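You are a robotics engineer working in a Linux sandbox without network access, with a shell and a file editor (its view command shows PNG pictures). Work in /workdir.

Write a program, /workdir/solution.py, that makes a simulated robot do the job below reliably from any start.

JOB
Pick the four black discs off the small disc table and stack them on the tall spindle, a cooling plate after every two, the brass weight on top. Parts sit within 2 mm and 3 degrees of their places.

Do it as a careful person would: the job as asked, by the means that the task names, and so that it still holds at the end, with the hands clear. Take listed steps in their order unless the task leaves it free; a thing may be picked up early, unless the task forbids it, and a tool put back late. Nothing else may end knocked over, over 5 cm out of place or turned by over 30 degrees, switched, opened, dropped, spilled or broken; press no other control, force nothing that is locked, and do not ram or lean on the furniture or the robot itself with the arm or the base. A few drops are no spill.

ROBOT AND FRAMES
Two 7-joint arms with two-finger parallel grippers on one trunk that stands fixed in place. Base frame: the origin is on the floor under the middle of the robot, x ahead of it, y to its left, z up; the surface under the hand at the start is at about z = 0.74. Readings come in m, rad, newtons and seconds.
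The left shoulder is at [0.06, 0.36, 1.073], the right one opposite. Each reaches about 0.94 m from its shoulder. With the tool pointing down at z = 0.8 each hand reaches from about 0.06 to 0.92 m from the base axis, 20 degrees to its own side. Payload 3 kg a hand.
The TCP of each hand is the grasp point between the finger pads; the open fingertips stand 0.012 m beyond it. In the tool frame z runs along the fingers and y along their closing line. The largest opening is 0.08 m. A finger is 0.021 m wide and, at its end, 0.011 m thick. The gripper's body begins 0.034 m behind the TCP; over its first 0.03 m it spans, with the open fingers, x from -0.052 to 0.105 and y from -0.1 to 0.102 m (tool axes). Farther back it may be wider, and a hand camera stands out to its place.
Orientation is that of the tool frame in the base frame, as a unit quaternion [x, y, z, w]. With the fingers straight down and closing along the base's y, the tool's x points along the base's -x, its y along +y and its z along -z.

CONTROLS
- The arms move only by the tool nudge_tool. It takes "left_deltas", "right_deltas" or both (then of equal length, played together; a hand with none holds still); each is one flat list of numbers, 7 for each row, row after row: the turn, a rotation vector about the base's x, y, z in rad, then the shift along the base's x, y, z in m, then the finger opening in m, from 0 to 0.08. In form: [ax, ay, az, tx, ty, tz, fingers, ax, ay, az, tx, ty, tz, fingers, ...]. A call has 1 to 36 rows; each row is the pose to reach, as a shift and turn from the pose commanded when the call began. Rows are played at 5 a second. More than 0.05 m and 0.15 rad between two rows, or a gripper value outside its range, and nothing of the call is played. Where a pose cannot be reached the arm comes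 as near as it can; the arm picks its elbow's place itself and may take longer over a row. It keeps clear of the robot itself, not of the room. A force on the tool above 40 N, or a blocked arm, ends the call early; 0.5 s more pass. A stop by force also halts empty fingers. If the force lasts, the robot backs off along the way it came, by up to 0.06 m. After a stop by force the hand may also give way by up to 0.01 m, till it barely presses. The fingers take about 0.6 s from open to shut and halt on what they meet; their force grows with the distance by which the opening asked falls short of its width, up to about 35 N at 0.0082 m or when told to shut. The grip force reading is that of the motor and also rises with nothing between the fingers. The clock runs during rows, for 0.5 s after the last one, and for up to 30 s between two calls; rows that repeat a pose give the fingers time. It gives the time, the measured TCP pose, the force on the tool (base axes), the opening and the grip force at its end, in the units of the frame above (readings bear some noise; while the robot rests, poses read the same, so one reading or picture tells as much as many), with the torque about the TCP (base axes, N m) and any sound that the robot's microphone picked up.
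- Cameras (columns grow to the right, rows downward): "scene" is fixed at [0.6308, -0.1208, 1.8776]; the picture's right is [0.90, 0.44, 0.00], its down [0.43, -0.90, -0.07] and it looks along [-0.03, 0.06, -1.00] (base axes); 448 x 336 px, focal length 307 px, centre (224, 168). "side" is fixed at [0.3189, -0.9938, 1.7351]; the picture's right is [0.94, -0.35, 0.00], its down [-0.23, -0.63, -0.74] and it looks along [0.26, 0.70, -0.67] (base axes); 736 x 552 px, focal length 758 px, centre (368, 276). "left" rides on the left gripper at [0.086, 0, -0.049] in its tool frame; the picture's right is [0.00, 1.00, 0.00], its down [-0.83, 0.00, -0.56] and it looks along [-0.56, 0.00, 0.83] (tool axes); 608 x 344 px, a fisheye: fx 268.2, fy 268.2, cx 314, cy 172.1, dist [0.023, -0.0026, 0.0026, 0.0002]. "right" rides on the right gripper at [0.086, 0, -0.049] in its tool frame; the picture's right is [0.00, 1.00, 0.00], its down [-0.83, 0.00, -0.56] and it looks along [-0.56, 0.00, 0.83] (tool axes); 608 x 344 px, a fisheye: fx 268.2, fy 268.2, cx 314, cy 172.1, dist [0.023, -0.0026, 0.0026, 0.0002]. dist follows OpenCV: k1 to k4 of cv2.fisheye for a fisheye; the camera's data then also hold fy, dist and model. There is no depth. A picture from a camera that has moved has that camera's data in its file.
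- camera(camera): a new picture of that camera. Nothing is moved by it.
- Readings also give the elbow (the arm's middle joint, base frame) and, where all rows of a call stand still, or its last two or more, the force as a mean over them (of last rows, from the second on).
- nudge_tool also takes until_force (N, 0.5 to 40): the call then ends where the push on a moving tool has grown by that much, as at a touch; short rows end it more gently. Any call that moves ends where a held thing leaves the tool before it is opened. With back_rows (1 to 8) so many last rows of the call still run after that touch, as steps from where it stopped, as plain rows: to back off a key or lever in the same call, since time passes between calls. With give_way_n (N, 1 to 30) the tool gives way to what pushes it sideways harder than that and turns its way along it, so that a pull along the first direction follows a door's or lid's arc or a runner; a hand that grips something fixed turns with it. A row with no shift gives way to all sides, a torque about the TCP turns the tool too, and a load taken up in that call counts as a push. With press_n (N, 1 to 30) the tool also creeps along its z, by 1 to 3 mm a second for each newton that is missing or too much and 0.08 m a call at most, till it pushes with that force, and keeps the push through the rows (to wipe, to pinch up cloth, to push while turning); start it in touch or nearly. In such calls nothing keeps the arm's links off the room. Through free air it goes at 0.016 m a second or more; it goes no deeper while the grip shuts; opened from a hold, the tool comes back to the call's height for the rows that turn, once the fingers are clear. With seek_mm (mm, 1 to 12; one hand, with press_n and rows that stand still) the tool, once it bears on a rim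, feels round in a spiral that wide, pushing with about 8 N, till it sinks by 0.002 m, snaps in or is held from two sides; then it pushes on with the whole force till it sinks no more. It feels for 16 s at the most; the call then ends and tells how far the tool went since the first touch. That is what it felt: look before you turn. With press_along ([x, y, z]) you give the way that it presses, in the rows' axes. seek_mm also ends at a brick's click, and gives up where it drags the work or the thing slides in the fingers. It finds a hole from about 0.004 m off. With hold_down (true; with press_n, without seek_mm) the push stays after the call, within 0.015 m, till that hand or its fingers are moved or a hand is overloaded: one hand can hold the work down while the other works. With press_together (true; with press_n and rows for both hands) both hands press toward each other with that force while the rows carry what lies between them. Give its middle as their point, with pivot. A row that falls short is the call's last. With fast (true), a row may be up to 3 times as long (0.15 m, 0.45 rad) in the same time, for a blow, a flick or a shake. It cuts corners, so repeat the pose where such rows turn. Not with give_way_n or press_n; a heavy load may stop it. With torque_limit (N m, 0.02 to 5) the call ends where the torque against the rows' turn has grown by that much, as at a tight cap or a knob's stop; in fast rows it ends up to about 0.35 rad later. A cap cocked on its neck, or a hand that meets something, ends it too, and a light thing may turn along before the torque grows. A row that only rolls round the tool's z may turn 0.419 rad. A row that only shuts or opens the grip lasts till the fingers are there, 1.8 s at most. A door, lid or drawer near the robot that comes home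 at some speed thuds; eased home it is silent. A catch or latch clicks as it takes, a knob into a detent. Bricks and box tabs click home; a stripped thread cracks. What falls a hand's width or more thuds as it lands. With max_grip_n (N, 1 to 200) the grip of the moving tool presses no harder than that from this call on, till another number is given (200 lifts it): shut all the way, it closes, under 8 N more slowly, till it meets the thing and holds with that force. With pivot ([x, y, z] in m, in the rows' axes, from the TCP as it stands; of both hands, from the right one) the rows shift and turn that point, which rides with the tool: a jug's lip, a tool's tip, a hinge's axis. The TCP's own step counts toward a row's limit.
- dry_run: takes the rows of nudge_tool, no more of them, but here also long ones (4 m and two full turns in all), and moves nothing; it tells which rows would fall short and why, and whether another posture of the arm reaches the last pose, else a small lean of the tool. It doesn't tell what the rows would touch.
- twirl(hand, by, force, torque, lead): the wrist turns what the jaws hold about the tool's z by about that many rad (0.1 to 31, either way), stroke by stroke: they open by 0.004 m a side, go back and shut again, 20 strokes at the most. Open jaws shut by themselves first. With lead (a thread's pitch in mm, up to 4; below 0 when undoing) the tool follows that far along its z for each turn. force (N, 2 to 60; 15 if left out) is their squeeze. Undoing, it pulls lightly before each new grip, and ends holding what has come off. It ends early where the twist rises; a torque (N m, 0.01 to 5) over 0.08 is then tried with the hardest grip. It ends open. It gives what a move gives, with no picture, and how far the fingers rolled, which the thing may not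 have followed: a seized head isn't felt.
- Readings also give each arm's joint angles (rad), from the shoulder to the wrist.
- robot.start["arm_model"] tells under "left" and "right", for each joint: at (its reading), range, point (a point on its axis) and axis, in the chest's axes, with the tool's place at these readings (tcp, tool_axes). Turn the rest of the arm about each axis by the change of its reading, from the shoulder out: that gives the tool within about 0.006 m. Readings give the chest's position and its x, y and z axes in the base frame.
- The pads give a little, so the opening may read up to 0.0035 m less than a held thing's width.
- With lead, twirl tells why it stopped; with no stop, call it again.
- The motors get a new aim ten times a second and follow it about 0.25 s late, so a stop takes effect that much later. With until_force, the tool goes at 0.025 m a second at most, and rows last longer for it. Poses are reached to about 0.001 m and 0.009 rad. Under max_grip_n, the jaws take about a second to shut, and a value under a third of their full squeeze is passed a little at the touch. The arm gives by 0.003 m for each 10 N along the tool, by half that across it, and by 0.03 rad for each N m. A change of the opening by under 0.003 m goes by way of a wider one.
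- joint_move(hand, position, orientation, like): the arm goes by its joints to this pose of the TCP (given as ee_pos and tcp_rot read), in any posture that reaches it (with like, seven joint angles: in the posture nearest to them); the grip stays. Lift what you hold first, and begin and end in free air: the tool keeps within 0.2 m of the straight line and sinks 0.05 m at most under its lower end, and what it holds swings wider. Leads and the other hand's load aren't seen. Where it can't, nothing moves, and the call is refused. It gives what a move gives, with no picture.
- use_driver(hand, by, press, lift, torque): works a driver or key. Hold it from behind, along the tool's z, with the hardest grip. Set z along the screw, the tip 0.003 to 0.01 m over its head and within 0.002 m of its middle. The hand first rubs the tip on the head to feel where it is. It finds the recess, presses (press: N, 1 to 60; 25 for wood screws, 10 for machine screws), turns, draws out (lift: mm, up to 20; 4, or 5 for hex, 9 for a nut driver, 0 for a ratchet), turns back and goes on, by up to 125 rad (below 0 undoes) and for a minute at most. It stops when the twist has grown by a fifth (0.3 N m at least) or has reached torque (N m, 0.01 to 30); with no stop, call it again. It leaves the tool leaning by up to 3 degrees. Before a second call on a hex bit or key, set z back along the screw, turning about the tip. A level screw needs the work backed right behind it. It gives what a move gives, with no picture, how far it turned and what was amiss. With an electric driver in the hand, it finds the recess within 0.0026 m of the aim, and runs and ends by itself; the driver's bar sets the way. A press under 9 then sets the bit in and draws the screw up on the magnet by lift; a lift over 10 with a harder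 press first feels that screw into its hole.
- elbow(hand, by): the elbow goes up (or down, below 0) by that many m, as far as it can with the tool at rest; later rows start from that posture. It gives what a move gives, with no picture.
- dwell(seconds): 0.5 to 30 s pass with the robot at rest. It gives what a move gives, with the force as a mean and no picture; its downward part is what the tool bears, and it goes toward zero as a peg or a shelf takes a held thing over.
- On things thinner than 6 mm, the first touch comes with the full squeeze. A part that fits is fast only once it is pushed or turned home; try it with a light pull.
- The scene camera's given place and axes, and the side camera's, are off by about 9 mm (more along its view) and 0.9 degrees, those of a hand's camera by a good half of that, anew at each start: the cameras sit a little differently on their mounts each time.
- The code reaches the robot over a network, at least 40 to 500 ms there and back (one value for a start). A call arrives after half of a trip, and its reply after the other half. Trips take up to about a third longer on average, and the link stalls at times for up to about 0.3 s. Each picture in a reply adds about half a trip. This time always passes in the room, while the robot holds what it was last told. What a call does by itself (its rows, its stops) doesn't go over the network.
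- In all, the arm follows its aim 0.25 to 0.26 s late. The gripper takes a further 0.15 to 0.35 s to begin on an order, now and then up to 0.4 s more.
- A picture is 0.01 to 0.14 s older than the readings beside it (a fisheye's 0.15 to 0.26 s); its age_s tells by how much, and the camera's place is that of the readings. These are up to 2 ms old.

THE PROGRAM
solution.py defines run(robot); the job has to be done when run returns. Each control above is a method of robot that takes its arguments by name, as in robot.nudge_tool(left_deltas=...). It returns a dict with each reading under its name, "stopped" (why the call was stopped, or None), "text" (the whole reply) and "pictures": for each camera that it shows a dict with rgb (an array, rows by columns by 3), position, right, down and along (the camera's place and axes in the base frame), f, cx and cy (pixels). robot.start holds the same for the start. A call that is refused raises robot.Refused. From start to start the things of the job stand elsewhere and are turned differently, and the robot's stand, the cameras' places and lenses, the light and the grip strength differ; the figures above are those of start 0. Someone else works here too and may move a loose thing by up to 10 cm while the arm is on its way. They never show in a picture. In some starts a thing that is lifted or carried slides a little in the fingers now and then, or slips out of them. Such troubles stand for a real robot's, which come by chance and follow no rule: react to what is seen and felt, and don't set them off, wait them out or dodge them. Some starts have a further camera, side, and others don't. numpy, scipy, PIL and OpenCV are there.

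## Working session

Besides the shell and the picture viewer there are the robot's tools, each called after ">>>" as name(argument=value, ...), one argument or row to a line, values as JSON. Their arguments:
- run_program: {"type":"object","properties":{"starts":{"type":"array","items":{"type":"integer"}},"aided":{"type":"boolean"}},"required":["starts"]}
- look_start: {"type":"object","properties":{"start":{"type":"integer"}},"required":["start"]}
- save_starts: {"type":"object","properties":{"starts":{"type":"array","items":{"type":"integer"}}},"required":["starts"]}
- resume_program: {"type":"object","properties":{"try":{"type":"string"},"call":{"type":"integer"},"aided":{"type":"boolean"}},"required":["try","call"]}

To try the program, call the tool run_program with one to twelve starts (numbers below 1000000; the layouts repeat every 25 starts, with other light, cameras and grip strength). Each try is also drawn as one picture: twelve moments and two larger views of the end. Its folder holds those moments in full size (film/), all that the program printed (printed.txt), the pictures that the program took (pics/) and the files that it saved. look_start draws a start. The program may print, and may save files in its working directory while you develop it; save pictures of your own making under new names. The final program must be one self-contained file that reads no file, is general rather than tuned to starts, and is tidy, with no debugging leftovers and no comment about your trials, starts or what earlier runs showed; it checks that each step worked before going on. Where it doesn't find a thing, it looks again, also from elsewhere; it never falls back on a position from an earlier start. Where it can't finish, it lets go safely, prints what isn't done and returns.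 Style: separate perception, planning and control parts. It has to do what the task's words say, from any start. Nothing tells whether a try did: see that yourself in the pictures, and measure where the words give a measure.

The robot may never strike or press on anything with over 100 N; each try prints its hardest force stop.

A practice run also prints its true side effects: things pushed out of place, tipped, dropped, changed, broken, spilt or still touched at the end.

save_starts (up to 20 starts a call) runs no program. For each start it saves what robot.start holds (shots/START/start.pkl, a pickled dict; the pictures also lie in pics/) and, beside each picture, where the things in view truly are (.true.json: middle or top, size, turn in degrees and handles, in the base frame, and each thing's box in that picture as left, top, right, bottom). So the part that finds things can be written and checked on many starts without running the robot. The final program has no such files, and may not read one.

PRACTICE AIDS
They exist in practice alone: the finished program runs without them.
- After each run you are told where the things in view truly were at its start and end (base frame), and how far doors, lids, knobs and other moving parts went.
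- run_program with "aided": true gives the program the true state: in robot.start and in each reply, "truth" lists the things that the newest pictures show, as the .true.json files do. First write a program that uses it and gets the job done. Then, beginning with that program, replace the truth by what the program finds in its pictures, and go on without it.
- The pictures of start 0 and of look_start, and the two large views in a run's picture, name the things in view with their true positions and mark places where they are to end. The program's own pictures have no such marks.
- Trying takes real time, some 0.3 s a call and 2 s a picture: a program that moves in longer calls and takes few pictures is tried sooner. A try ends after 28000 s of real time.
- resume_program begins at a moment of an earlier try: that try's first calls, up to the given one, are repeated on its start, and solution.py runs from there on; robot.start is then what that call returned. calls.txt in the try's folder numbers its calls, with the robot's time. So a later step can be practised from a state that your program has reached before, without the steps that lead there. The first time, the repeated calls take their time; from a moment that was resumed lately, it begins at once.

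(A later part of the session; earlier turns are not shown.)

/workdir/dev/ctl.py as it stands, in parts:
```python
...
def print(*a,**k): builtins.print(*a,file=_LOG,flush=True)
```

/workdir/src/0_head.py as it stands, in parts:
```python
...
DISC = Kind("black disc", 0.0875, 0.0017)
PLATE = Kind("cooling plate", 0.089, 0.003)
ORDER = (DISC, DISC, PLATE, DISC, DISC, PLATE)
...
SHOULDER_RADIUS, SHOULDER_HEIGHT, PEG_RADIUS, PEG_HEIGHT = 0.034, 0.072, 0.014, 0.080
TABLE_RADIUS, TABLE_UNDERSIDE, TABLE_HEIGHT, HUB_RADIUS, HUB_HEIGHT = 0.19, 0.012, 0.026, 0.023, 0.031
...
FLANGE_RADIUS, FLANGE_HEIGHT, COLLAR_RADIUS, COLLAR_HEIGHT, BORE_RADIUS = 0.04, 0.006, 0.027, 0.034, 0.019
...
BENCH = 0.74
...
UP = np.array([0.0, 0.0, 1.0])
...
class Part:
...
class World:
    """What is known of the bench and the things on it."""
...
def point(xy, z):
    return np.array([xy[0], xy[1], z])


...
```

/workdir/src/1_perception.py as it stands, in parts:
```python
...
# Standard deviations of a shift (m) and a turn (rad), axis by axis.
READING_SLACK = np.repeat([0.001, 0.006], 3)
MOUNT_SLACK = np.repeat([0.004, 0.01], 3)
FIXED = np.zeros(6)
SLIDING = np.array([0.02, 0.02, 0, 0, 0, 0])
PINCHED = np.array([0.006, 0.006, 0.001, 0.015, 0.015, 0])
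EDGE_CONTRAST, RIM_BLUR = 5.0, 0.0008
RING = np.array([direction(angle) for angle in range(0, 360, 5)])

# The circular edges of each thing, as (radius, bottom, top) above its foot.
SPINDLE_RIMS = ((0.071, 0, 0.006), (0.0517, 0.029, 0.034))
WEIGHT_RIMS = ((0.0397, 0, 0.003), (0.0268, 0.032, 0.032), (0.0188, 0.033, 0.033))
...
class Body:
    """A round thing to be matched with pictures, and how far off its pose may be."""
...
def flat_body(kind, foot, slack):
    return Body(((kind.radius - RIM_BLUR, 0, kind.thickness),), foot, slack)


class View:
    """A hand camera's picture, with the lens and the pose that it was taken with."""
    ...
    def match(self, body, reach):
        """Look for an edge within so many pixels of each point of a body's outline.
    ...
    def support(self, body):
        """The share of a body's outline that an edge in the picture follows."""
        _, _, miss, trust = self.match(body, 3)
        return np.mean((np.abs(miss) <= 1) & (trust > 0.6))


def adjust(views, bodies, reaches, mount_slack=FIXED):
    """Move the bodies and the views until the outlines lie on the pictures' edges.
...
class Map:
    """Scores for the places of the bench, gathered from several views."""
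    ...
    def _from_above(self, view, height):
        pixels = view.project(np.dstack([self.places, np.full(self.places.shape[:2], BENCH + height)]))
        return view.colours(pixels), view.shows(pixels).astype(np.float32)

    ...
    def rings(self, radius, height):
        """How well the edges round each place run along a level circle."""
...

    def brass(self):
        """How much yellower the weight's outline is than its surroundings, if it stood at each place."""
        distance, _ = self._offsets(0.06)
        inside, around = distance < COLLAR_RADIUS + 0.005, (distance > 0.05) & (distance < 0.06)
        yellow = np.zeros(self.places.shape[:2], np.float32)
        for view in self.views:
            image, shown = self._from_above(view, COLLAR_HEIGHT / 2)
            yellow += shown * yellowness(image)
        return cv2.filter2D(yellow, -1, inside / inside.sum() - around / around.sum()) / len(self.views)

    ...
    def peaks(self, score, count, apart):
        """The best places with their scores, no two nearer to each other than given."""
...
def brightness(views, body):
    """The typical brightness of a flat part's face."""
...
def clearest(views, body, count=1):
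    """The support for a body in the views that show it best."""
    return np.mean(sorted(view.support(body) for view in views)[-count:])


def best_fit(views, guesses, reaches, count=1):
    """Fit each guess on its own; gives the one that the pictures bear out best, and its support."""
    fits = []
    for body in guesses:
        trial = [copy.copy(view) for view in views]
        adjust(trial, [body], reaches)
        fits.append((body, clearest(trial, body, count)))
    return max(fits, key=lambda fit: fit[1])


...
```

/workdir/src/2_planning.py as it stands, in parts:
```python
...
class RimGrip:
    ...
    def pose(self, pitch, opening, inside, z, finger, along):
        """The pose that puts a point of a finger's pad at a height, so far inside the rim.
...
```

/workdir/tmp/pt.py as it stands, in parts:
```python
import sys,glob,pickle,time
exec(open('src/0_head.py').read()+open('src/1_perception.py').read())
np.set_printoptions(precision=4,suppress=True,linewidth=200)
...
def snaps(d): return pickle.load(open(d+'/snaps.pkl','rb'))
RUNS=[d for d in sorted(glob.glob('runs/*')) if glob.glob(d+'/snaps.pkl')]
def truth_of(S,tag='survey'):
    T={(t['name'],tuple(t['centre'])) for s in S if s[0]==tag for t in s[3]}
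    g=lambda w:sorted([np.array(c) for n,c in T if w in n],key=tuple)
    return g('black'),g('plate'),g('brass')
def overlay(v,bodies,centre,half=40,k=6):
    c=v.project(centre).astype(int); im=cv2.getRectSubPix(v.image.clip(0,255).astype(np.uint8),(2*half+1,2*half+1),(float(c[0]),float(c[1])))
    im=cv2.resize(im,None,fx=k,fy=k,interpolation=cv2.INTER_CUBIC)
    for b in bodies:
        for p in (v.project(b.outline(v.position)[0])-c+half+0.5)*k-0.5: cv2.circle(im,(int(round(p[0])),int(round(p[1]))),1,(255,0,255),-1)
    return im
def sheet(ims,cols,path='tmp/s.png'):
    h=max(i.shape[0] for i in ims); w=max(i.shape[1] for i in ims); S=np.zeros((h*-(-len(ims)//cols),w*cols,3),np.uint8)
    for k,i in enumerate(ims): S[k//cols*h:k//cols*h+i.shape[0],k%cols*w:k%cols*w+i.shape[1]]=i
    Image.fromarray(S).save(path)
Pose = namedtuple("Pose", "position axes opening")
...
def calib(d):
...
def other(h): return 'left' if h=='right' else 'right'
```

View /workdir/tmp/s.png

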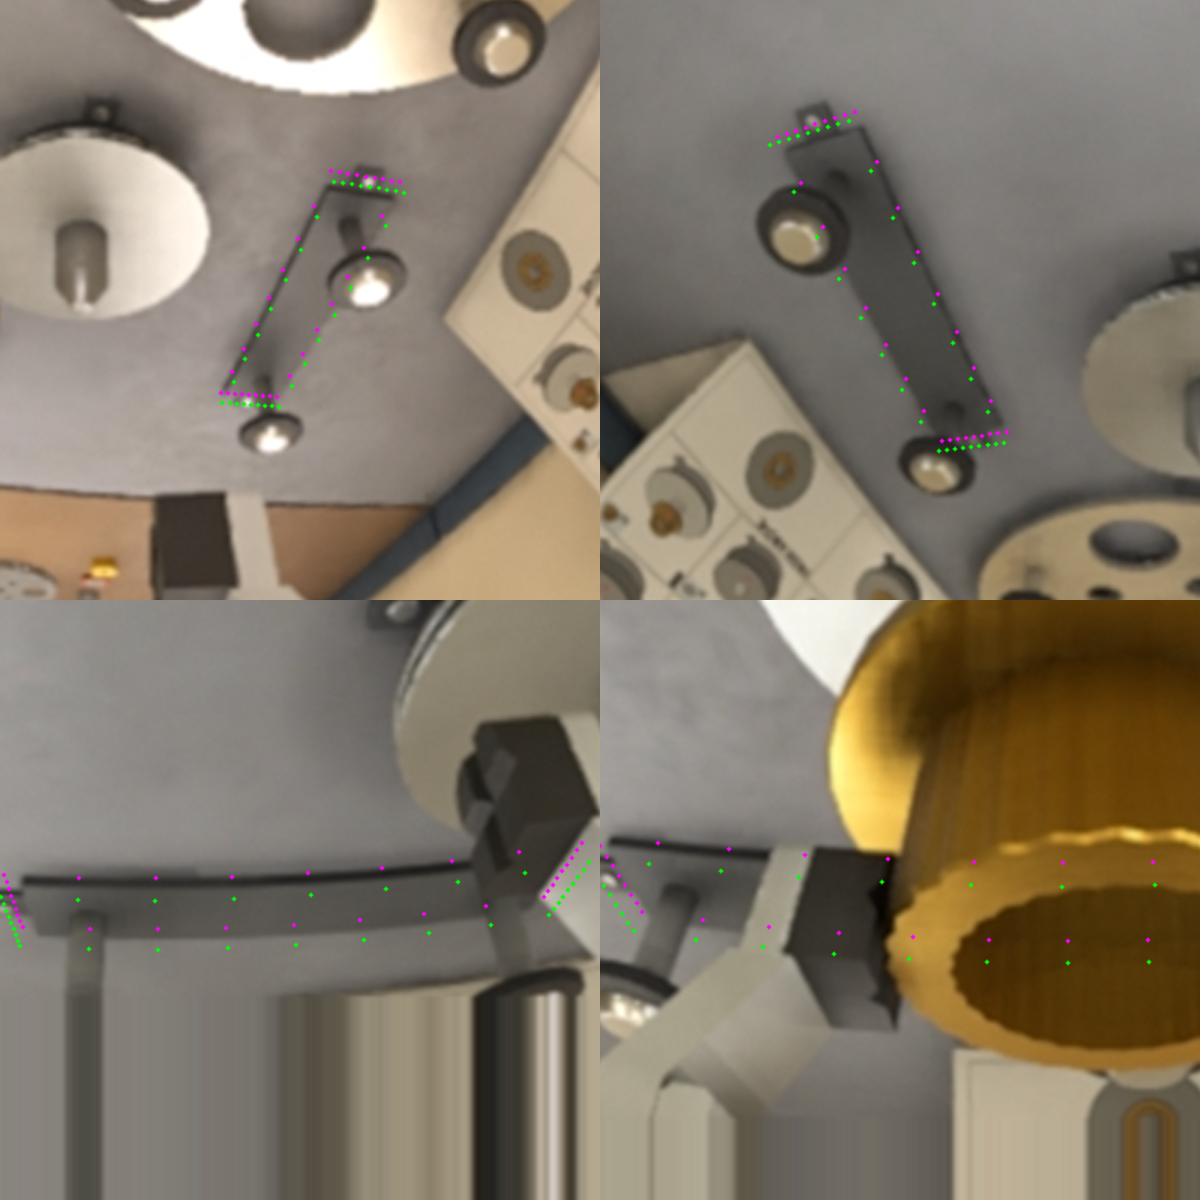

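```bash
cd /workdir && export OMP_NUM_THREADS=1 && python3 - <<'E'
s=open('src/1_perception.py').read()
s=s.replace("PINCHED = np.array([0.006, 0.006, 0.001, 0.015, 0.015, 0])\n","""PINCHED = np.array([0.02, 0.02, 0.001, 0.015, 0.015, 0])
RESTING = np.array([0.02, 0.02, 0.002, 0.01, 0.01, 0])
THREADED = np.array([0.002, 0.002, 0.002, 0.01, 0.01, 0])
""")
s=s.replace("READING_SLACK = np.repeat([0.001, 0.006], 3)","READING_SLACK = np.repeat([0.001, 0.004], 3)")
s=s.replace("RING = np","""# How far from an outline edges are sought, in pixels, round by round.
COARSE, FINE = (12, 10, 8, 6, 4, 3, 2, 2), (5, 4, 3, 2, 2)
SEARCH_AREA = (0.2, -0.8), (1.1, 0.8)
RING = np""",1) if False else s.replace("\nRING = np","""
# How far from an outline edges are sought, in pixels, round by round.
COARSE, FINE = (12, 10, 8, 6, 4, 3, 2, 2), (5, 4, 3, 2, 2)
SEARCH_AREA = (0.2, -0.8), (1.1, 0.8)
MIN_SUPPORT = 0.6
RING = np""",1)
s=s.replace('''    def brass(self):
        """How much yellower the weight's outline is than its surroundings, if it stood at each place."""''','''    def brass(self, height):
        """How much yellower the weight's outline is than its surroundings, if it stood at each place."""''')
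s=s.replace("self._from_above(view, COLLAR_HEIGHT / 2)","self._from_above(view, height + COLLAR_HEIGHT / 2)")
s=s.replace('''        _, _, miss, trust = self.match(body, 3)
        return np.mean((np.abs(miss) <= 1) & (trust > 0.6))''','''        _, slope, miss, trust = self.match(body, 3)
        tolerance = np.maximum(1, 0.0008 * np.linalg.norm(slope, axis=1))
        return np.mean((np.abs(miss) <= tolerance) & (trust > 0.6))''')
s+='''

def find_layout(views):
    """The bench before the job, and how each camera is mounted; None unless every thing is seen."""
    bench = Map(views, *SEARCH_AREA)
    places = bench.peaks(bench.rings(DISC.radius, SHOULDER_HEIGHT + DISC.thickness), len(ORDER), 1.8 * DISC.radius)
    feet = sorted((point(xy, BENCH + SHOULDER_HEIGHT) for xy, _ in places),
                  key=lambda foot: brightness(views, flat_body(DISC, foot, FIXED)))
    kinds = [DISC] * ORDER.count(DISC) + [PLATE] * ORDER.count(PLATE)
    flats = [flat_body(kind, foot, SLIDING) for kind, foot in zip(kinds, feet)]
    (xy, _), = bench.peaks(sum(bench.rings(radius, top) for radius, _, top in SPINDLE_RIMS), 1, 0)
    spindle = Body(SPINDLE_RIMS, point(xy, BENCH), SLIDING)
    mounts = adjust(views, [*flats, spindle], COARSE, MOUNT_SLACK)
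    shades = {kind: [brightness(views, body) for body, other in zip(flats, kinds) if other is kind] for kind in kinds}
    if (min(clearest(views, body, 2) for body in [*flats, spindle]) < MIN_SUPPORT
            or min(shades[PLATE]) < 1.4 * max(shades[DISC])):
        return None
    parts = [Part(kind, body.foot[:2]) for kind, body in zip(kinds, flats)]
    table = np.mean([part.xy for part in parts if part.kind is DISC], axis=0)
    return World(spindle.foot[:2], table, [part.xy for part in parts], parts), mounts


def find_weight(views, world):
    """The middle of the weight's foot, on the bench or on top of something; None if it is not seen."""
    bench = Map(views, *SEARCH_AREA)
    guesses = [Body(WEIGHT_RIMS, point(xy, BENCH + height), RESTING)
               for height in (0, TABLE_HEIGHT, world.stack_top - BENCH)
               for xy, score in bench.peaks(bench.brass(height), 2, FLANGE_RADIUS) if score > 0.1]
    if not guesses:
        return None
    weight, support = best_fit(views, guesses, COARSE[2:], 2)
    return weight, support
'''
open('src/1_perception.py','w').write(s)
E
cat > tmp/p10.py <<'E'
exec(open('tmp/pt.py').read())
for d in RUNS:
    S=snaps(d); D,P,W=truth_of(S); t0=time.time()
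    V=[View(s[1],s[2],FIXED) for s in S if s[0]=='survey']
    w,m=find_layout(V)
    line=d[5:]+' %.1fs e%.1f sp%s'%(time.time()-t0,1e3*max(min(np.linalg.norm(p.xy-t[:2]) for t in (D if p.kind is DISC else P)) for p in w.waiting),(1e3*(w.spindle-D[0][:2]+(.0005,.222))).round(1))
    for k in range(8):
        ss=[s for s in S if s[0]=='post%d'%k][:2]
        if not ss: continue
        V=[View(s[1],s[2],m[s[1]]) for s in ss]; w.stacked=list(ORDER[:k])
        T=[t for s in ss for t in s[3] if 'brass' in t['name']]
        t0=time.time(); r=find_weight(V,w)
        line+='\n   post%d %.1fs '%(k,time.time()-t0)+('none' if r is None else '%s %s'%((1e3*(r[0].foot+0.017*UP-T[0]['centre'])).round().astype(int) if T else 'no truth',np.round([v.support(r[0]) for v in V],2)))
        if 0<k<7:
            kind=ORDER[k-1]; b,sup=best_fit(V,[flat_body(kind,point(w.spindle,w.stack_top-kind.thickness),THREADED)],FINE,2)
            line+=' seat %.2f %s'%(sup,(1e3*(b.foot-point(w.spindle,w.stack_top-kind.thickness))).round(1))
    for s in S:
        if s[0] in('wabove','waround','wheld'):
            T=[t for t in s[3] if 'brass' in t['name']]
            if not T: continue
            f=np.array(T[0]['centre'])-0.017*UP; V=[View(s[1],s[2],m[s[1]])]
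            b,sup=best_fit(V,[Body(WEIGHT_RIMS,f+(0.002,-0.002,0),RESTING)],COARSE); b2,sup2=best_fit(V,[Body(WEIGHT_RIMS,f+(0.03,-0.01,0),RESTING)],COARSE)
            line+='\n   %s %s %s %.2f neg %.2f'%(s[0],s[1],(1e3*(b.foot-f)).round(1),sup,sup2)
    print(line)
E
python3 tmp/p10.py
```

```text
013_start0 1.6s e2.4 sp[-1.1  1.9]
   post0 0.3s [ 1 -2  0] [0.83 0.84]
   post1 0.4s [ 1 -1  0] [0.83 0.74] seat 0.88 [ 0.4 -0.8 -0.3]
   post2 0.3s [1 0 1] [0.85 0.76] seat 0.90 [ 0.3 -1.1 -0.2]
   post3 0.3s [1 0 1] [0.85 0.72] seat 0.91 [ 0.6 -0.4  0.6]
   post4 0.3s [1 0 0] [0.86 0.71] seat 1.00 [ 1.  -0.9 -1.3]
   post5 0.3s [1 0 0] [0.87 0.73] seat 1.00 [ 0.6 -1.2 -0.7]
   post6 0.3s [2 0 0] [0.87 0.69] seat 0.85 [ 0.9 -0.2 -0.1]
   post7 0.3s [0 2 1] [0.77 0.79]
   wabove right [1.6 1.7 1.2] 0.87 neg 0.08
   waround right [0.5 2.2 2. ] 0.71 neg 0.14
   wheld right [1.5 1.9 1.8] 0.87 neg 0.14
   wheld left [0.8 2.3 0.3] 0.57 neg 0.30
019_start1 1.5s e3.0 sp[0.5 1.4]
   post0 0.3s [0 0 1] [0.81 0.91]
   post1 0.3s [1 1 0] [0.85 0.93] seat 0.83 [ 0.1 -0.2 -1.1]
   post2 0.3s [1 1 0] [0.79 0.93] seat 0.83 [-0.2 -0.4 -1.3]
   post3 0.3s [1 1 1] [0.77 0.93] seat 0.98 [0.  0.7 0.8]
   post4 0.3s [0 1 1] [0.85 0.89] seat 0.86 [-0.   0.2 -0.3]
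   post5 0.3s [1 2 1] [0.78 0.89] seat 0.94 [ 0.  -0.4 -0.5]
   post6 0.3s [0 0 0] [0.71 0.97] seat 0.94 [-0.2 -0.4 -0.1]
   post7 0.3s [  1  34 -52] [0.57 0.38]
   wabove right [0.7 0.7 2.9] 0.85 neg 0.19
   waround right [-0.3 -0.5  1.4] 0.84 neg 0.09
   wheld right [-0.2  0.2  1.2] 0.86 neg 0.10
   wheld left [2.1 0.6 0.6] 0.39 neg 0.09
019_start2 1.5s e1.9 sp[-0.1 -0. ]
   post0 0.3s [-1 -1  0] [0.86 0.95]
   post1 0.3s [-1 -2  0] [0.79 0.97] seat 0.84 [-0.5 -0.7 -1.4]
   post2 0.3s [-1 -2  0] [0.8  0.97] seat 0.83 [-0.6 -0.5 -1.4]
   post3 0.3s [ 0 -1  0] [0.76 0.95] seat 0.95 [-0.1 -0.5 -0.1]
   post4 0.3s [ 0 -2  0] [0.77 0.95] seat 0.99 [ 0.2 -1.1 -2.4]
   post5 0.3s [ 0 -2  0] [0.76 0.94] seat 0.98 [ 0.5 -1.  -2.2]
   post6 0.3s [-1  0  1] [0.75 0.94] seat 0.92 [-0.4 -0.6  0.1]
   post7 0.3s [-1 -2  1] [0.69 0.72]
   wabove right [-1.1 -2.4  1.4] 0.93 neg 0.07
   waround right [-0.4 -2.4  1.6] 0.85 neg 0.11
   wheld right [-0.3 -0.9  1.7] 0.86 neg 0.16
   wheld left [-0.4  0.5  0.5] 0.55 neg 0.36
019_start3 1.6s e2.1 sp[-1.1 -0.7]
   post0 0.3s [-1 -2  1] [0.9  0.94]
   post1 0.3s [-1 -1  0] [0.74 0.94] seat 0.83 [ 0.3 -1.1 -1.4]
   post2 0.3s [ 0 -2  1] [0.78 0.93] seat 0.84 [ 0.4 -1.7 -0.6]
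   post3 0.3s [-1 -2  1] [0.81 0.94] seat 0.85 [-0.2 -0.9  0.5]
   post4 0.3s [ 0 -1  0] [0.77 0.94] seat 0.99 [ 1.  -0.6 -2.2]
   post5 0.3s [ 0 -2  1] [0.76 0.95] seat 0.99 [ 0.7 -0.7 -1.9]
   post6 0.3s [ 0 -2  1] [0.79 0.94] seat 0.80 [ 0.5 -0.4  0.2]
   post7 0.3s [-4  2  0] [0.3  0.79]
   wabove right [0.8 0.3 2.8] 0.91 neg 0.08
   waround right [-1.2 -0.4  2.6] 0.48 neg 0.11
   wheld right [-1.   0.4  1.3] 0.85 neg 0.15
   wheld left [ 1.4 10.2  0.4] 0.31 neg 0.24
019_start4 1.7s e3.0 sp[-1.1  1.4]
   post0 0.3s [-2 -1  0] [0.82 0.93]
   post1 0.3s [-2  1  0] [0.87 0.91] seat 0.87 [ 0.  -0.6 -1.9]
   post2 0.4s [-2  0  0] [0.87 0.93] seat 0.86 [ 0.  -1.2 -1.6]
   post3 0.3s [-1  0  0] [0.87 0.91] seat 1.00 [ 0.3 -0.8  0. ]
   post4 0.4s [-1  0 -1] [0.81 0.89] seat 1.00 [ 0.7 -1.2 -2.4]
   post5 0.4s [-2  0  0] [0.82 0.88] seat 0.99 [ 0.3 -1.6 -2.2]
   post6 0.3s [-2  0  0] [0.78 0.92] seat 0.95 [ 0.2 -0.8 -0.1]
   post7 0.4s [-2 -2  1] [0.83 0.75]
   wabove right [-2.4 -0.5  0.2] 0.83 neg 0.07
   waround right [-0.1 -0.9  0.1] 0.65 neg 0.12
   wheld right [ 0.8 -0.1 -0.7] 0.59 neg 0.18
   wheld left [-1.2  1.   1.4] 0.44 neg 0.17
019_start7 1.5s e2.4 sp[-0.9  1.4]
   post0 0.3s [ 1 -1  0] [0.81 0.92]
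   post1 0.3s [ 3  2 -1] [0.41 0.59] seat 0.83 [ 0.6 -1.3 -1.2]
   post2 0.3s [ 0 -2  0] [0.85 0.78] seat 0.83 [ 0.1 -1.1 -1.3]
   post3 0.3s [1 0 1] [0.89 0.75] seat 0.90 [ 0.1 -0.1  0.1]
   post4 0.3s [1 5 1] [0.55 0.57] seat 0.98 [ 0.4 -0.9 -2.9]
   post5 0.3s [ 0 -1  0] [0.87 0.74] seat 0.99 [ 0.1 -1.3 -2. ]
   post6 0.4s [-9 10 24] [0.6  0.47] seat 0.83 [ 0.2 -1.   0.2]
   post7 0.3s [1 2 1] [0.77 0.76]
   wabove left [0.1 0.8 1.3] 0.78 neg 0.06
   waround left [ 2.4 -2.6  0.7] 0.19 neg 0.14
   wheld left [ 1.4 -1.2  0.1] 0.25 neg 0.22
   wheld right [-0.3 -1.8  0.5] 0.56 neg 0.30
019_start8 1.6s e3.1 sp[-1.5  1.9]
   post0 0.3s [0 0 1] [0.76 0.71]
   post1 0.3s [2 5 0] [0.39 0.74] seat 0.85 [ 1.2  0.4 -0.9]
   post2 0.4s [2 6 0] [0.45 0.75] seat 0.82 [ 0.7  0.3 -0.7]
   post3 0.3s [1 7 0] [0.44 0.65] seat 1.00 [0.4 0.3 0.5]
   post4 0.4s [0 6 0] [0.44 0.71] seat 0.99 [ 0.9  0.3 -1.1]
   post5 0.4s [0 7 0] [0.45 0.69] seat 0.97 [ 0.5  0.3 -1.5]
   post6 0.4s [1 8 0] [0.44 0.62] seat 0.94 [0.1 0.4 0.5]
   post7 0.3s [-2  1  1] [0.68 0.71]
   wabove right [-0.3  1.   2.3] 0.81 neg 0.08
   waround right [ 1.7 -0.8  0. ] 0.21 neg 0.16
   wheld right [ 1.3 -1.1  0.2] 0.29 neg 0.16
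   wheld left [ 1.2 -1.1  0.7] 0.89 neg 0.32
020_start10 1.6s e2.3 sp[-1.1  1.9]
   post0 0.3s [0 1 0] [0.81 0.99]
   wabove right [0.8 1.6 2.5] 0.92 neg 0.08
   waround right [1.1 0.6 0.6] 0.65 neg 0.09
   wheld right [-0.9  0.5  2.7] 0.86 neg 0.16
   wheld left [1.5 1.5 1.6] 0.27 neg 0.18
020_start5 1.6s e1.3 sp[-1.1  0.4]
   post0 0.3s [-1 -1  0] [0.89 0.91]
   wabove right [-2.1 -0.2  0.9] 0.89 neg 0.10
   waround right [-0.7 -0.6  0.5] 0.84 neg 0.09
   wheld right [-2.8 -1.8  0.8] 0.88 neg 0.22
   wheld left [ 7.4 -8.2 -0. ] 0.56 neg 0.48
020_start6 1.5s e1.7 sp[-0.6  1. ]
   post0 0.3s [-1  1  1] [0.89 0.92]
   wabove right [-1.6  1.8  2.3] 0.90 neg 0.07
   waround right [-0.4 -0.5  1.5] 0.81 neg 0.10
   wheld right [ 0.8 -0.2  0.2] 0.70 neg 0.11
   wheld left [1.6 0.8 1.2] 0.45 neg 0.25
020_start9 1.6s e1.8 sp[0.2 0.6]
   post0 0.3s [-1 -1  0] [0.82 0.97]
   wabove right [0.  0.3 0.1] 0.90 neg 0.08
   waround right [ 1.3  0.3 -0.5] 0.62 neg 0.11
   wheld right [ 1.  -0.   0.8] 0.81 neg 0.08
   wheld left [3.  2.8 1.4] 0.41 neg 0.19
```

```bash
cd /workdir && export OMP_NUM_THREADS=1 && cat > tmp/p11.py <<'E'
exec(open('tmp/pt.py').read())
ims=[]
for d in ('runs/019_start7','runs/019_start8','runs/019_start3'):
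    S=snaps(d); m,sp=calib(d)
    for s in S:
        if s[0] in('waround','post6'):
            T=[t for t in s[3] if 'brass' in t['name']]
            if not T: continue
            f=np.array(T[0]['centre'])-0.017*UP; V=[View(s[1],s[2],m[s[1]])]
            b=Body(WEIGHT_RIMS,f+(0.002,-0.002,0)*np.array(s[0]=='waround'),RESTING)
            if s[0]=='waround': adjust(V,[b],COARSE); ims.append(overlay(V[0],[b],b.foot+0.017*UP,150,1.6))
            else: ims.append(overlay(V[0],[b],b.foot+0.017*UP,40,6))
sheet(ims,3)
E
python3 tmp/p11.py
```

```text
(no output)
```

View /workdir/tmp/s.png

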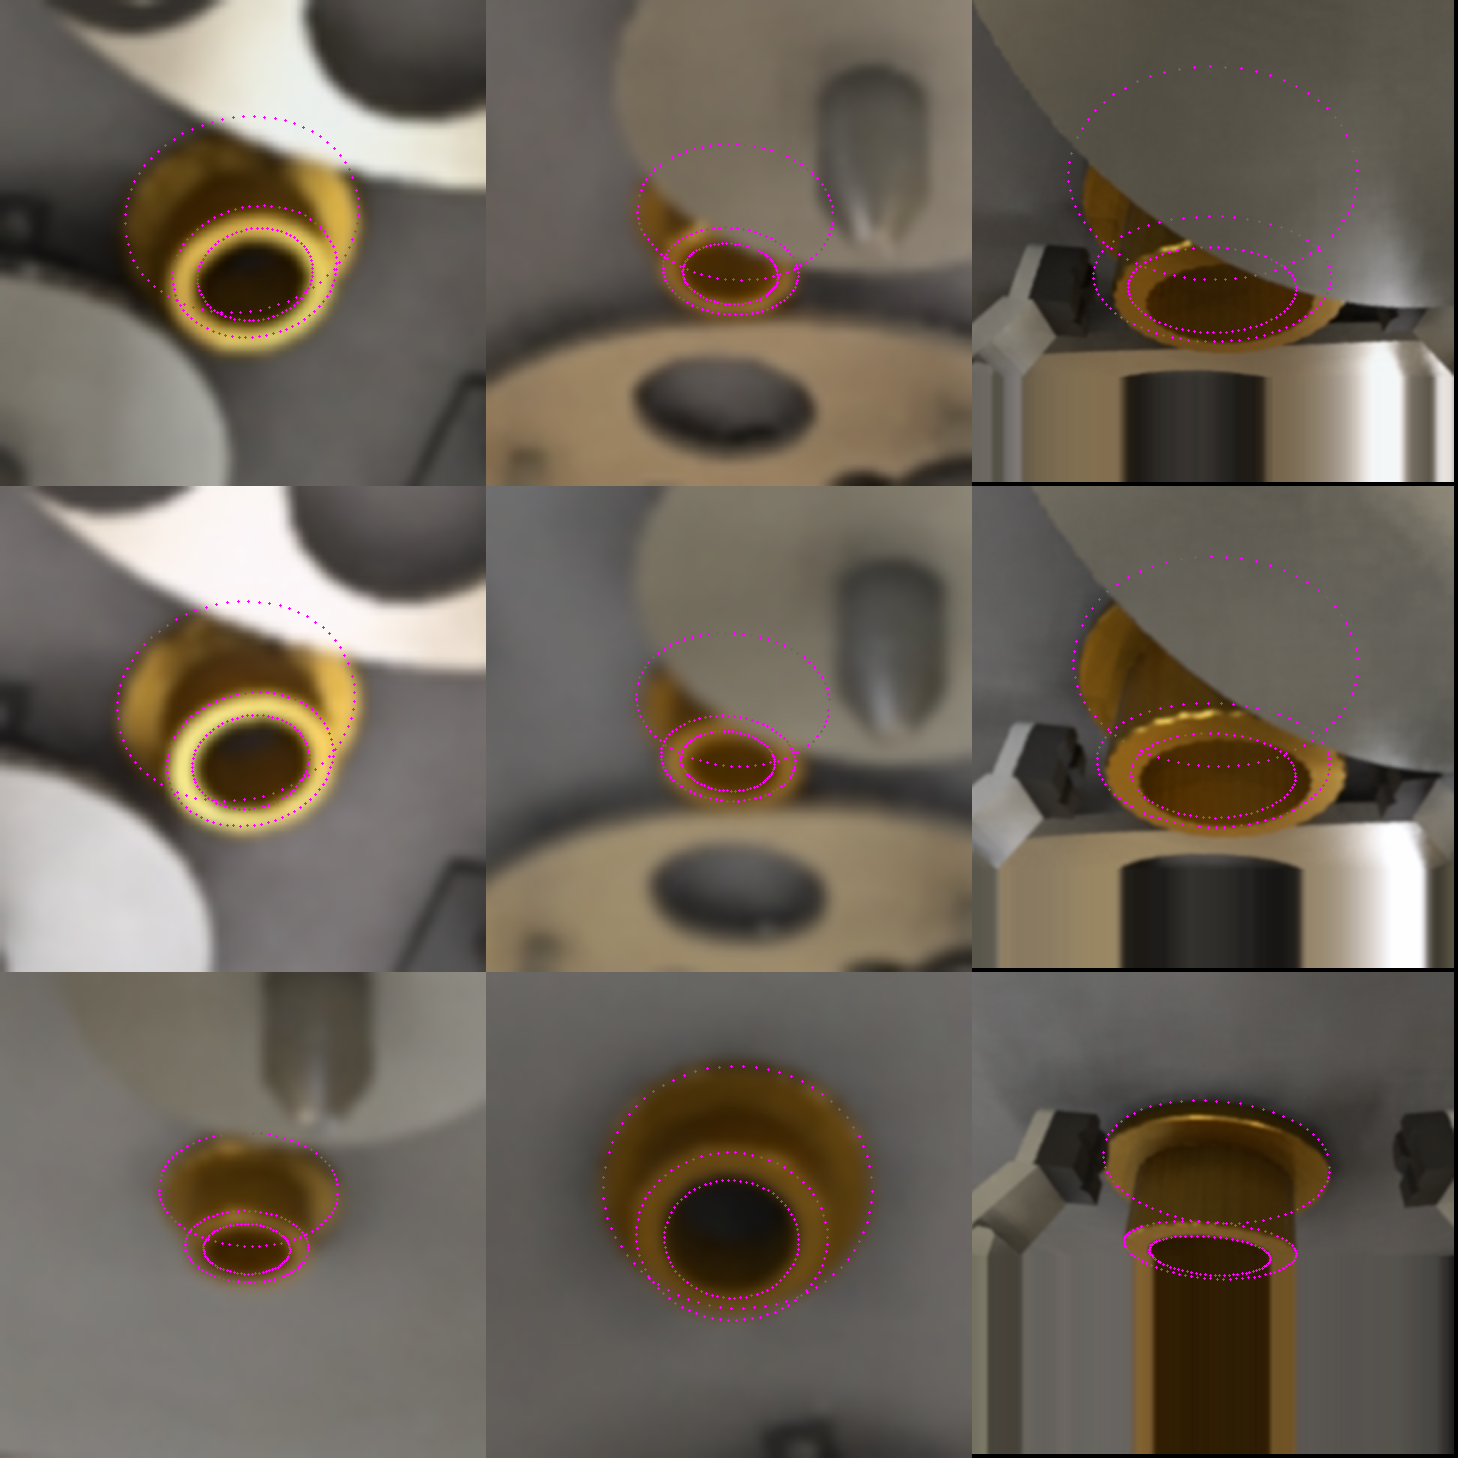

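```bash
cd /workdir && export OMP_NUM_THREADS=1 && python3 - <<'E'
s=open('src/1_perception.py').read()
a=s.index("def best_fit"); b=s.index("def find_layout")
s=s[:a]+'''def best_fit(views, guesses, count=1):
    """Fit the likeliest guesses one by one; gives the one that the pictures bear out best, and its support."""
    fits = []
    for body in sorted(guesses, key=lambda guess: clearest(views, guess, count))[-4:]:
        trial = [copy.copy(view) for view in views]
        adjust(trial, [body], FINE)
        fits.append((body, clearest(trial, body, count)))
    return max(fits, key=lambda fit: fit[1], default=(None, 0))


def spread(body, step, *spans):
    """Copies of a body on a grid, over a span (from, to) along each of its axes."""
    ticks = [np.arange(low, high + step / 2, step) for low, high in spans]
    return [replace(body, foot=body.foot + body.axes @ offset) for offset in itertools.product(*ticks)]


def tool_frame(ahead, upward):
    return np.column_stack([ahead, np.cross(upward, ahead), upward])


'''+s[b:]
a=s.index("def find_weight")
s=s[:a]+'''def find_weight(views, world):
    """The middle of the weight's foot, on the bench or on top of something; None if it is not seen."""
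    bench = Map(views, *SEARCH_AREA)
    for height in (0, world.stack_top - BENCH, TABLE_HEIGHT):
        score = bench.brass(height) + bench.rings(COLLAR_RADIUS, height + COLLAR_HEIGHT) / 2
        guesses = [guess for xy, _ in bench.peaks(score, 2, FLANGE_RADIUS)
                   for guess in spread(Body(WEIGHT_RIMS, point(xy, BENCH + height), RESTING), 0.004,
                                       (-0.012, 0.012), (-0.012, 0.012), (0, 0))]
        weight, support = best_fit(views, guesses, 2)
        DEBUG.append((height, weight.foot, support))
    return None


def refind_weight(view, foot):
    """The weight's foot in a close view, if it still stands about there; else None."""
    guesses = spread(Body(WEIGHT_RIMS, foot, RESTING), 0.002, (-0.006, 0.006), (-0.006, 0.006), (0, 0))
    weight, support = best_fit([view], guesses)
    return weight.foot, support


def find_held_weight(view, pose, grip_height):
    """The foot of the weight between the fingers of the hand that took the picture; None if it is not there."""
    nominal = Body(WEIGHT_RIMS, pose.position + grip_height * pose.axes[:, 2], GRIPPED,
                   tool_frame(pose.axes[:, 0], -pose.axes[:, 2]))
    weight, support = best_fit([view], spread(nominal, 0.002, (-0.014, 0.014), (-0.002, 0.002), (-0.014, 0.004)))
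    return weight.foot, support


def find_held_part(view, kind, pose):
    """The middle of a flat part whose rim is pinched by a hand in view; None if it is not there."""
    nominal = replace(flat_body(kind, pose.position + kind.radius * pose.axes[:, 2], PINCHED),
                      axes=tool_frame(pose.axes[:, 2], pose.axes[:, 1] * np.sign(pose.axes[2, 1])))
    part, support = best_fit([view], spread(nominal, 0.003, (-0.021, 0.012), (-0.009, 0.009), (-0.001, -0.001)))
    return part.foot + kind.thickness / 2 * part.axes[:, 2], support
'''
s=s.replace("RESTING = np","GRIPPED = np.array([0.02, 0.002, 0.02, 0.01, 0.03, 0])\nRESTING = np")
open('src/1_perception.py','w').write(s)
E
cat > tmp/p10.py <<'E'
exec(open('tmp/pt.py').read())
I=lambda x:(1e3*x).round().astype(int)
for d in RUNS[int(sys.argv[1])::2]:
    S=snaps(d); D,P,W=truth_of(S); t0=time.time()
    V=[View(s[1],s[2],FIXED) for s in S if s[0]=='survey']
    w,m=find_layout(V)
    line=d[5:]
    for k in (0,6,7):
        ss=[s for s in S if s[0]=='post%d'%k][:2]
        if not ss: continue
        V=[View(s[1],s[2],m[s[1]]) for s in ss]; w.stacked=list(ORDER[:k])
        T=[t for s in ss for t in s[3] if 'brass' in t['name']]
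        t0=time.time(); DEBUG=[]; find_weight(V,w)
        line+='\n   post%d %.1fs '%(k,time.time()-t0)+' | '.join('%s %.2f'%(I(f+0.017*UP-T[0]['centre']),sup) for h,f,sup in DEBUG)
    line+='\n   held'
    for s in S:
        V=View(s[1],s[2],m[s[1]])
        if s[0].startswith('held'):
            kind=ORDER[int(s[0][4:])]; me=Pose(*s[5][other(s[1])])
            t=min(s[3],key=lambda t:np.linalg.norm(np.array(t['centre'])-me.position-0.075*me.axes[:,2]))
            c,sup=find_held_part(V,kind,me); line+=' %s %.2f'%(I(c-t['centre']),sup)
        T=[t for t in s[3] if 'brass' in t['name']]
        if not T: continue
        f=np.array(T[0]['centre'])-0.017*UP
        if s[0]=='wabove': a,sup=refind_weight(V,f+(0.003,-0.004,0)); line+='\n   above %s %.2f neg %.2f'%(I(a-f),sup,refind_weight(V,f+(0.02,0.01,0))[1])
        if s[0]=='wheld' and abs(s[4][0][2]-0.894)<0.01: t0=time.time(); a,sup=find_held_weight(V,Pose(*s[4]),0.033); line+=' wheld %s %.2f %.1fs'%((1e3*(a-f)).round(1),sup,time.time()-t0)
    print(line)
E
python3 tmp/p10.py 0 > tmp/o1 2>&1 & python3 tmp/p10.py 1 > tmp/o2 2>&1; wait; cat tmp/o1 tmp/o2
```

```text
013_start0
   post0 1.1s [ 1 -2  0] 0.84 | [-11  18  33] 0.54 | [-7 14 24] 0.57
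   post6 1.2s [2 0 0] 0.80 | [-10  32  47] 0.52 | [-4 15 24] 0.61
   post7 1.2s [ 12   1 -46] 0.47 | [0 1 1] 0.80 | [  7 -13 -20] 0.47
   held [0 0 1] 0.94 [1 1 0] 0.90 [0 1 2] 0.93 [0 1 0] 0.94 [ 0 -1  2] 0.88 [1 1 1] 0.96
   above [2 2 1] 0.87 neg 0.26 wheld [1.2 1.8 2.4] 0.86 0.3s
019_start2
   post0 1.2s [-1 -1  0] 0.92 | [ 0 35 33] 0.45 | [ 2 24 25] 0.59
   post6 1.3s [-1 -1  1] 0.86 | [ 2 56 47] 0.33 | [-1 27 25] 0.56
   post7 1.2s [  1   4 -45] 0.51 | [-1 -3  1] 0.78 | [ -2  16 -20] 0.58
   held [-1 -1 -2] 0.94 [-1 -2 -1] 0.90 [ 1 -1  2] 0.97 [ 0  0 -1] 0.96 [ 1 -1  0] 0.85 [ 0 -2  1] 0.86
   above [-1 -2  1] 0.93 neg 0.16 wheld [-0.7 -0.5  2.6] 0.88 0.3s
019_start4
   post0 1.0s [-2 -1  0] 0.89 | [-2 38 33] 0.41 | [ -2 -11  23] 0.53
   post6 1.1s [-2  0  0] 0.85 | [-2 56 46] 0.41 | [ 1 34 26] 0.55
   post7 1.1s [ 13  -2 -46] 0.44 | [-2 -1  1] 0.80 | [ -3  15 -20] 0.59
   held [-2  0 -1] 0.94 [-1  0 -1] 0.89 [0 0 1] 0.90 [-1 -2  1] 0.94 [ 0 -1  1] 0.85 [-1  0  1] 0.94
   above [-2  0  0] 0.87 neg 0.14 wheld [-2.9  1.3  0.4] 0.86 0.3s
019_start8
   post0 1.1s [0 0 1] 0.88 | [-11  20  33] 0.51 | [-9 15 25] 0.58
   post6 1.1s [0 2 1] 0.78 | [-14  35  47] 0.47 | [-8 15 24] 0.62
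   post7 1.1s [ -1  11 -46] 0.43 | [-2  0  1] 0.78 | [ -6  13 -20] 0.48
   held [0 4 1] 0.94 [0 1 0] 0.88 [0 1 2] 0.96 [-2  4  1] 0.94 [-2  4  0] 0.86 [0 2 0] 0.94
   above [-1  1  2] 0.82 neg 0.16 wheld [-2.   0.1  2.3] 0.87 0.3s
020_start5
   post0 1.1s [-1 -1 -1] 0.94 | [-17  49  34] 0.46 | [-10  37  26] 0.51
   held [1 0 0] 0.96 [ 0 -1  1] 0.93 [-1 -2  2] 0.93 [ 1 -1  0] 0.97 [ 1 -1 -1] 0.76 [2 1 2] 0.94
   above [-2  0  1] 0.88 neg 0.15 wheld [-104.5  304.8  123. ] 0.23 0.3s
020_start9
   post0 1.1s [ 0  0 -1] 0.89 | [-12  49  33] 0.37 | [-9 -6 24] 0.46
   held [ 1  2 -1] 0.93 [1 3 0] 0.76 [1 2 1] 0.93 [2 2 0] 0.97 [ 1 -2 -1] 0.85 [2 2 1] 0.83
   above [0 0 0] 0.91 neg 0.21 wheld [1.  0.  1.5] 0.80 0.3s
019_start1
   post0 1.1s [ 0 -1  1] 0.91 | [-10 -18  32] 0.45 | [ -9 -11  23] 0.58
   post6 1.3s [0 0 0] 0.89 | [-18  53  46] 0.37 | [ -8 -12  23] 0.59
   post7 1.2s [ 16  73 -78] 0.45 | [ -1  -2 -31] 0.50 | [ -6  39 -51] 0.59
   held [2 1 0] 0.93 [0 0 0] 0.93 [1 1 1] 0.92 [1 3 0] 0.93 [0 1 0] 0.78 [1 2 4] 0.94
   above [1 1 2] 0.90 neg 0.26 wheld [-0.2  0.5  1.9] 0.86 0.4s
019_start3
   post0 1.2s [-1 -2  1] 0.94 | [-4 45 34] 0.45 | [-6 29 25] 0.51
   post6 1.2s [ 0 -2  1] 0.91 | [-9 60 47] 0.41 | [-3 29 25] 0.51
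   post7 1.2s [-3 -2  0] 0.61 | [-26  58  46] 0.43 | [-13  19  21] 0.56
   held [ 0 -2  1] 0.89 [-1 -1  0] 0.92 [-1 -1  1] 0.76 [0 0 0] 0.96 [ 0 -1  0] 0.90 [0 1 1] 0.96
   above [1 0 3] 0.91 neg 0.19 wheld [-45.9 190.1 121.1] 0.26 0.3s
019_start7
   post0 1.1s [ 1 -1  0] 0.87 | [-7 24 34] 0.45 | [-7 15 25] 0.54
   post6 1.1s [ 0 -4  0] 0.80 | [ 127 -290   47] 0.54 | [-9 10 24] 0.60
   post7 1.2s [ -6  -3 -45] 0.42 | [1 2 1] 0.79 | [  6  13 -20] 0.53
   held [0 0 2] 0.96 [0 0 0] 0.86 [-1  9 10] 0.94 [0 0 2] 0.92 [ 0 -1  1] 0.82 [0 3 3] 0.92
   above [0 1 1] 0.80 neg 0.17 wheld [-1.   0.8  2.9] 0.86 0.3s
020_start10
   post0 1.1s [0 1 0] 0.94 | [-11  52  34] 0.39 | [-5 39 26] 0.47
   held [0 1 1] 0.94 [0 1 0] 0.89 [ 2 -2  2] 0.75 [ 2  1 -1] 0.94 [ 1  1 -1] 0.88 [-1  4  1] 0.96
   above [1 2 2] 0.92 neg 0.26 wheld [-1.   0.5  3.8] 0.87 0.3s
020_start6
   post0 1.1s [-1  1  1] 0.91 | [-7 45 34] 0.47 | [-3 29 25] 0.57
   held [ 1  2 -1] 0.94 [1 1 0] 0.94 [ 1 10 16] 0.50 [ 1  0 -1] 0.92 [1 0 0] 0.75 [2 1 1] 0.96
   above [-2  2  2] 0.92 neg 0.19 wheld [-1.5  0.2  1.7] 0.86 0.3s
```

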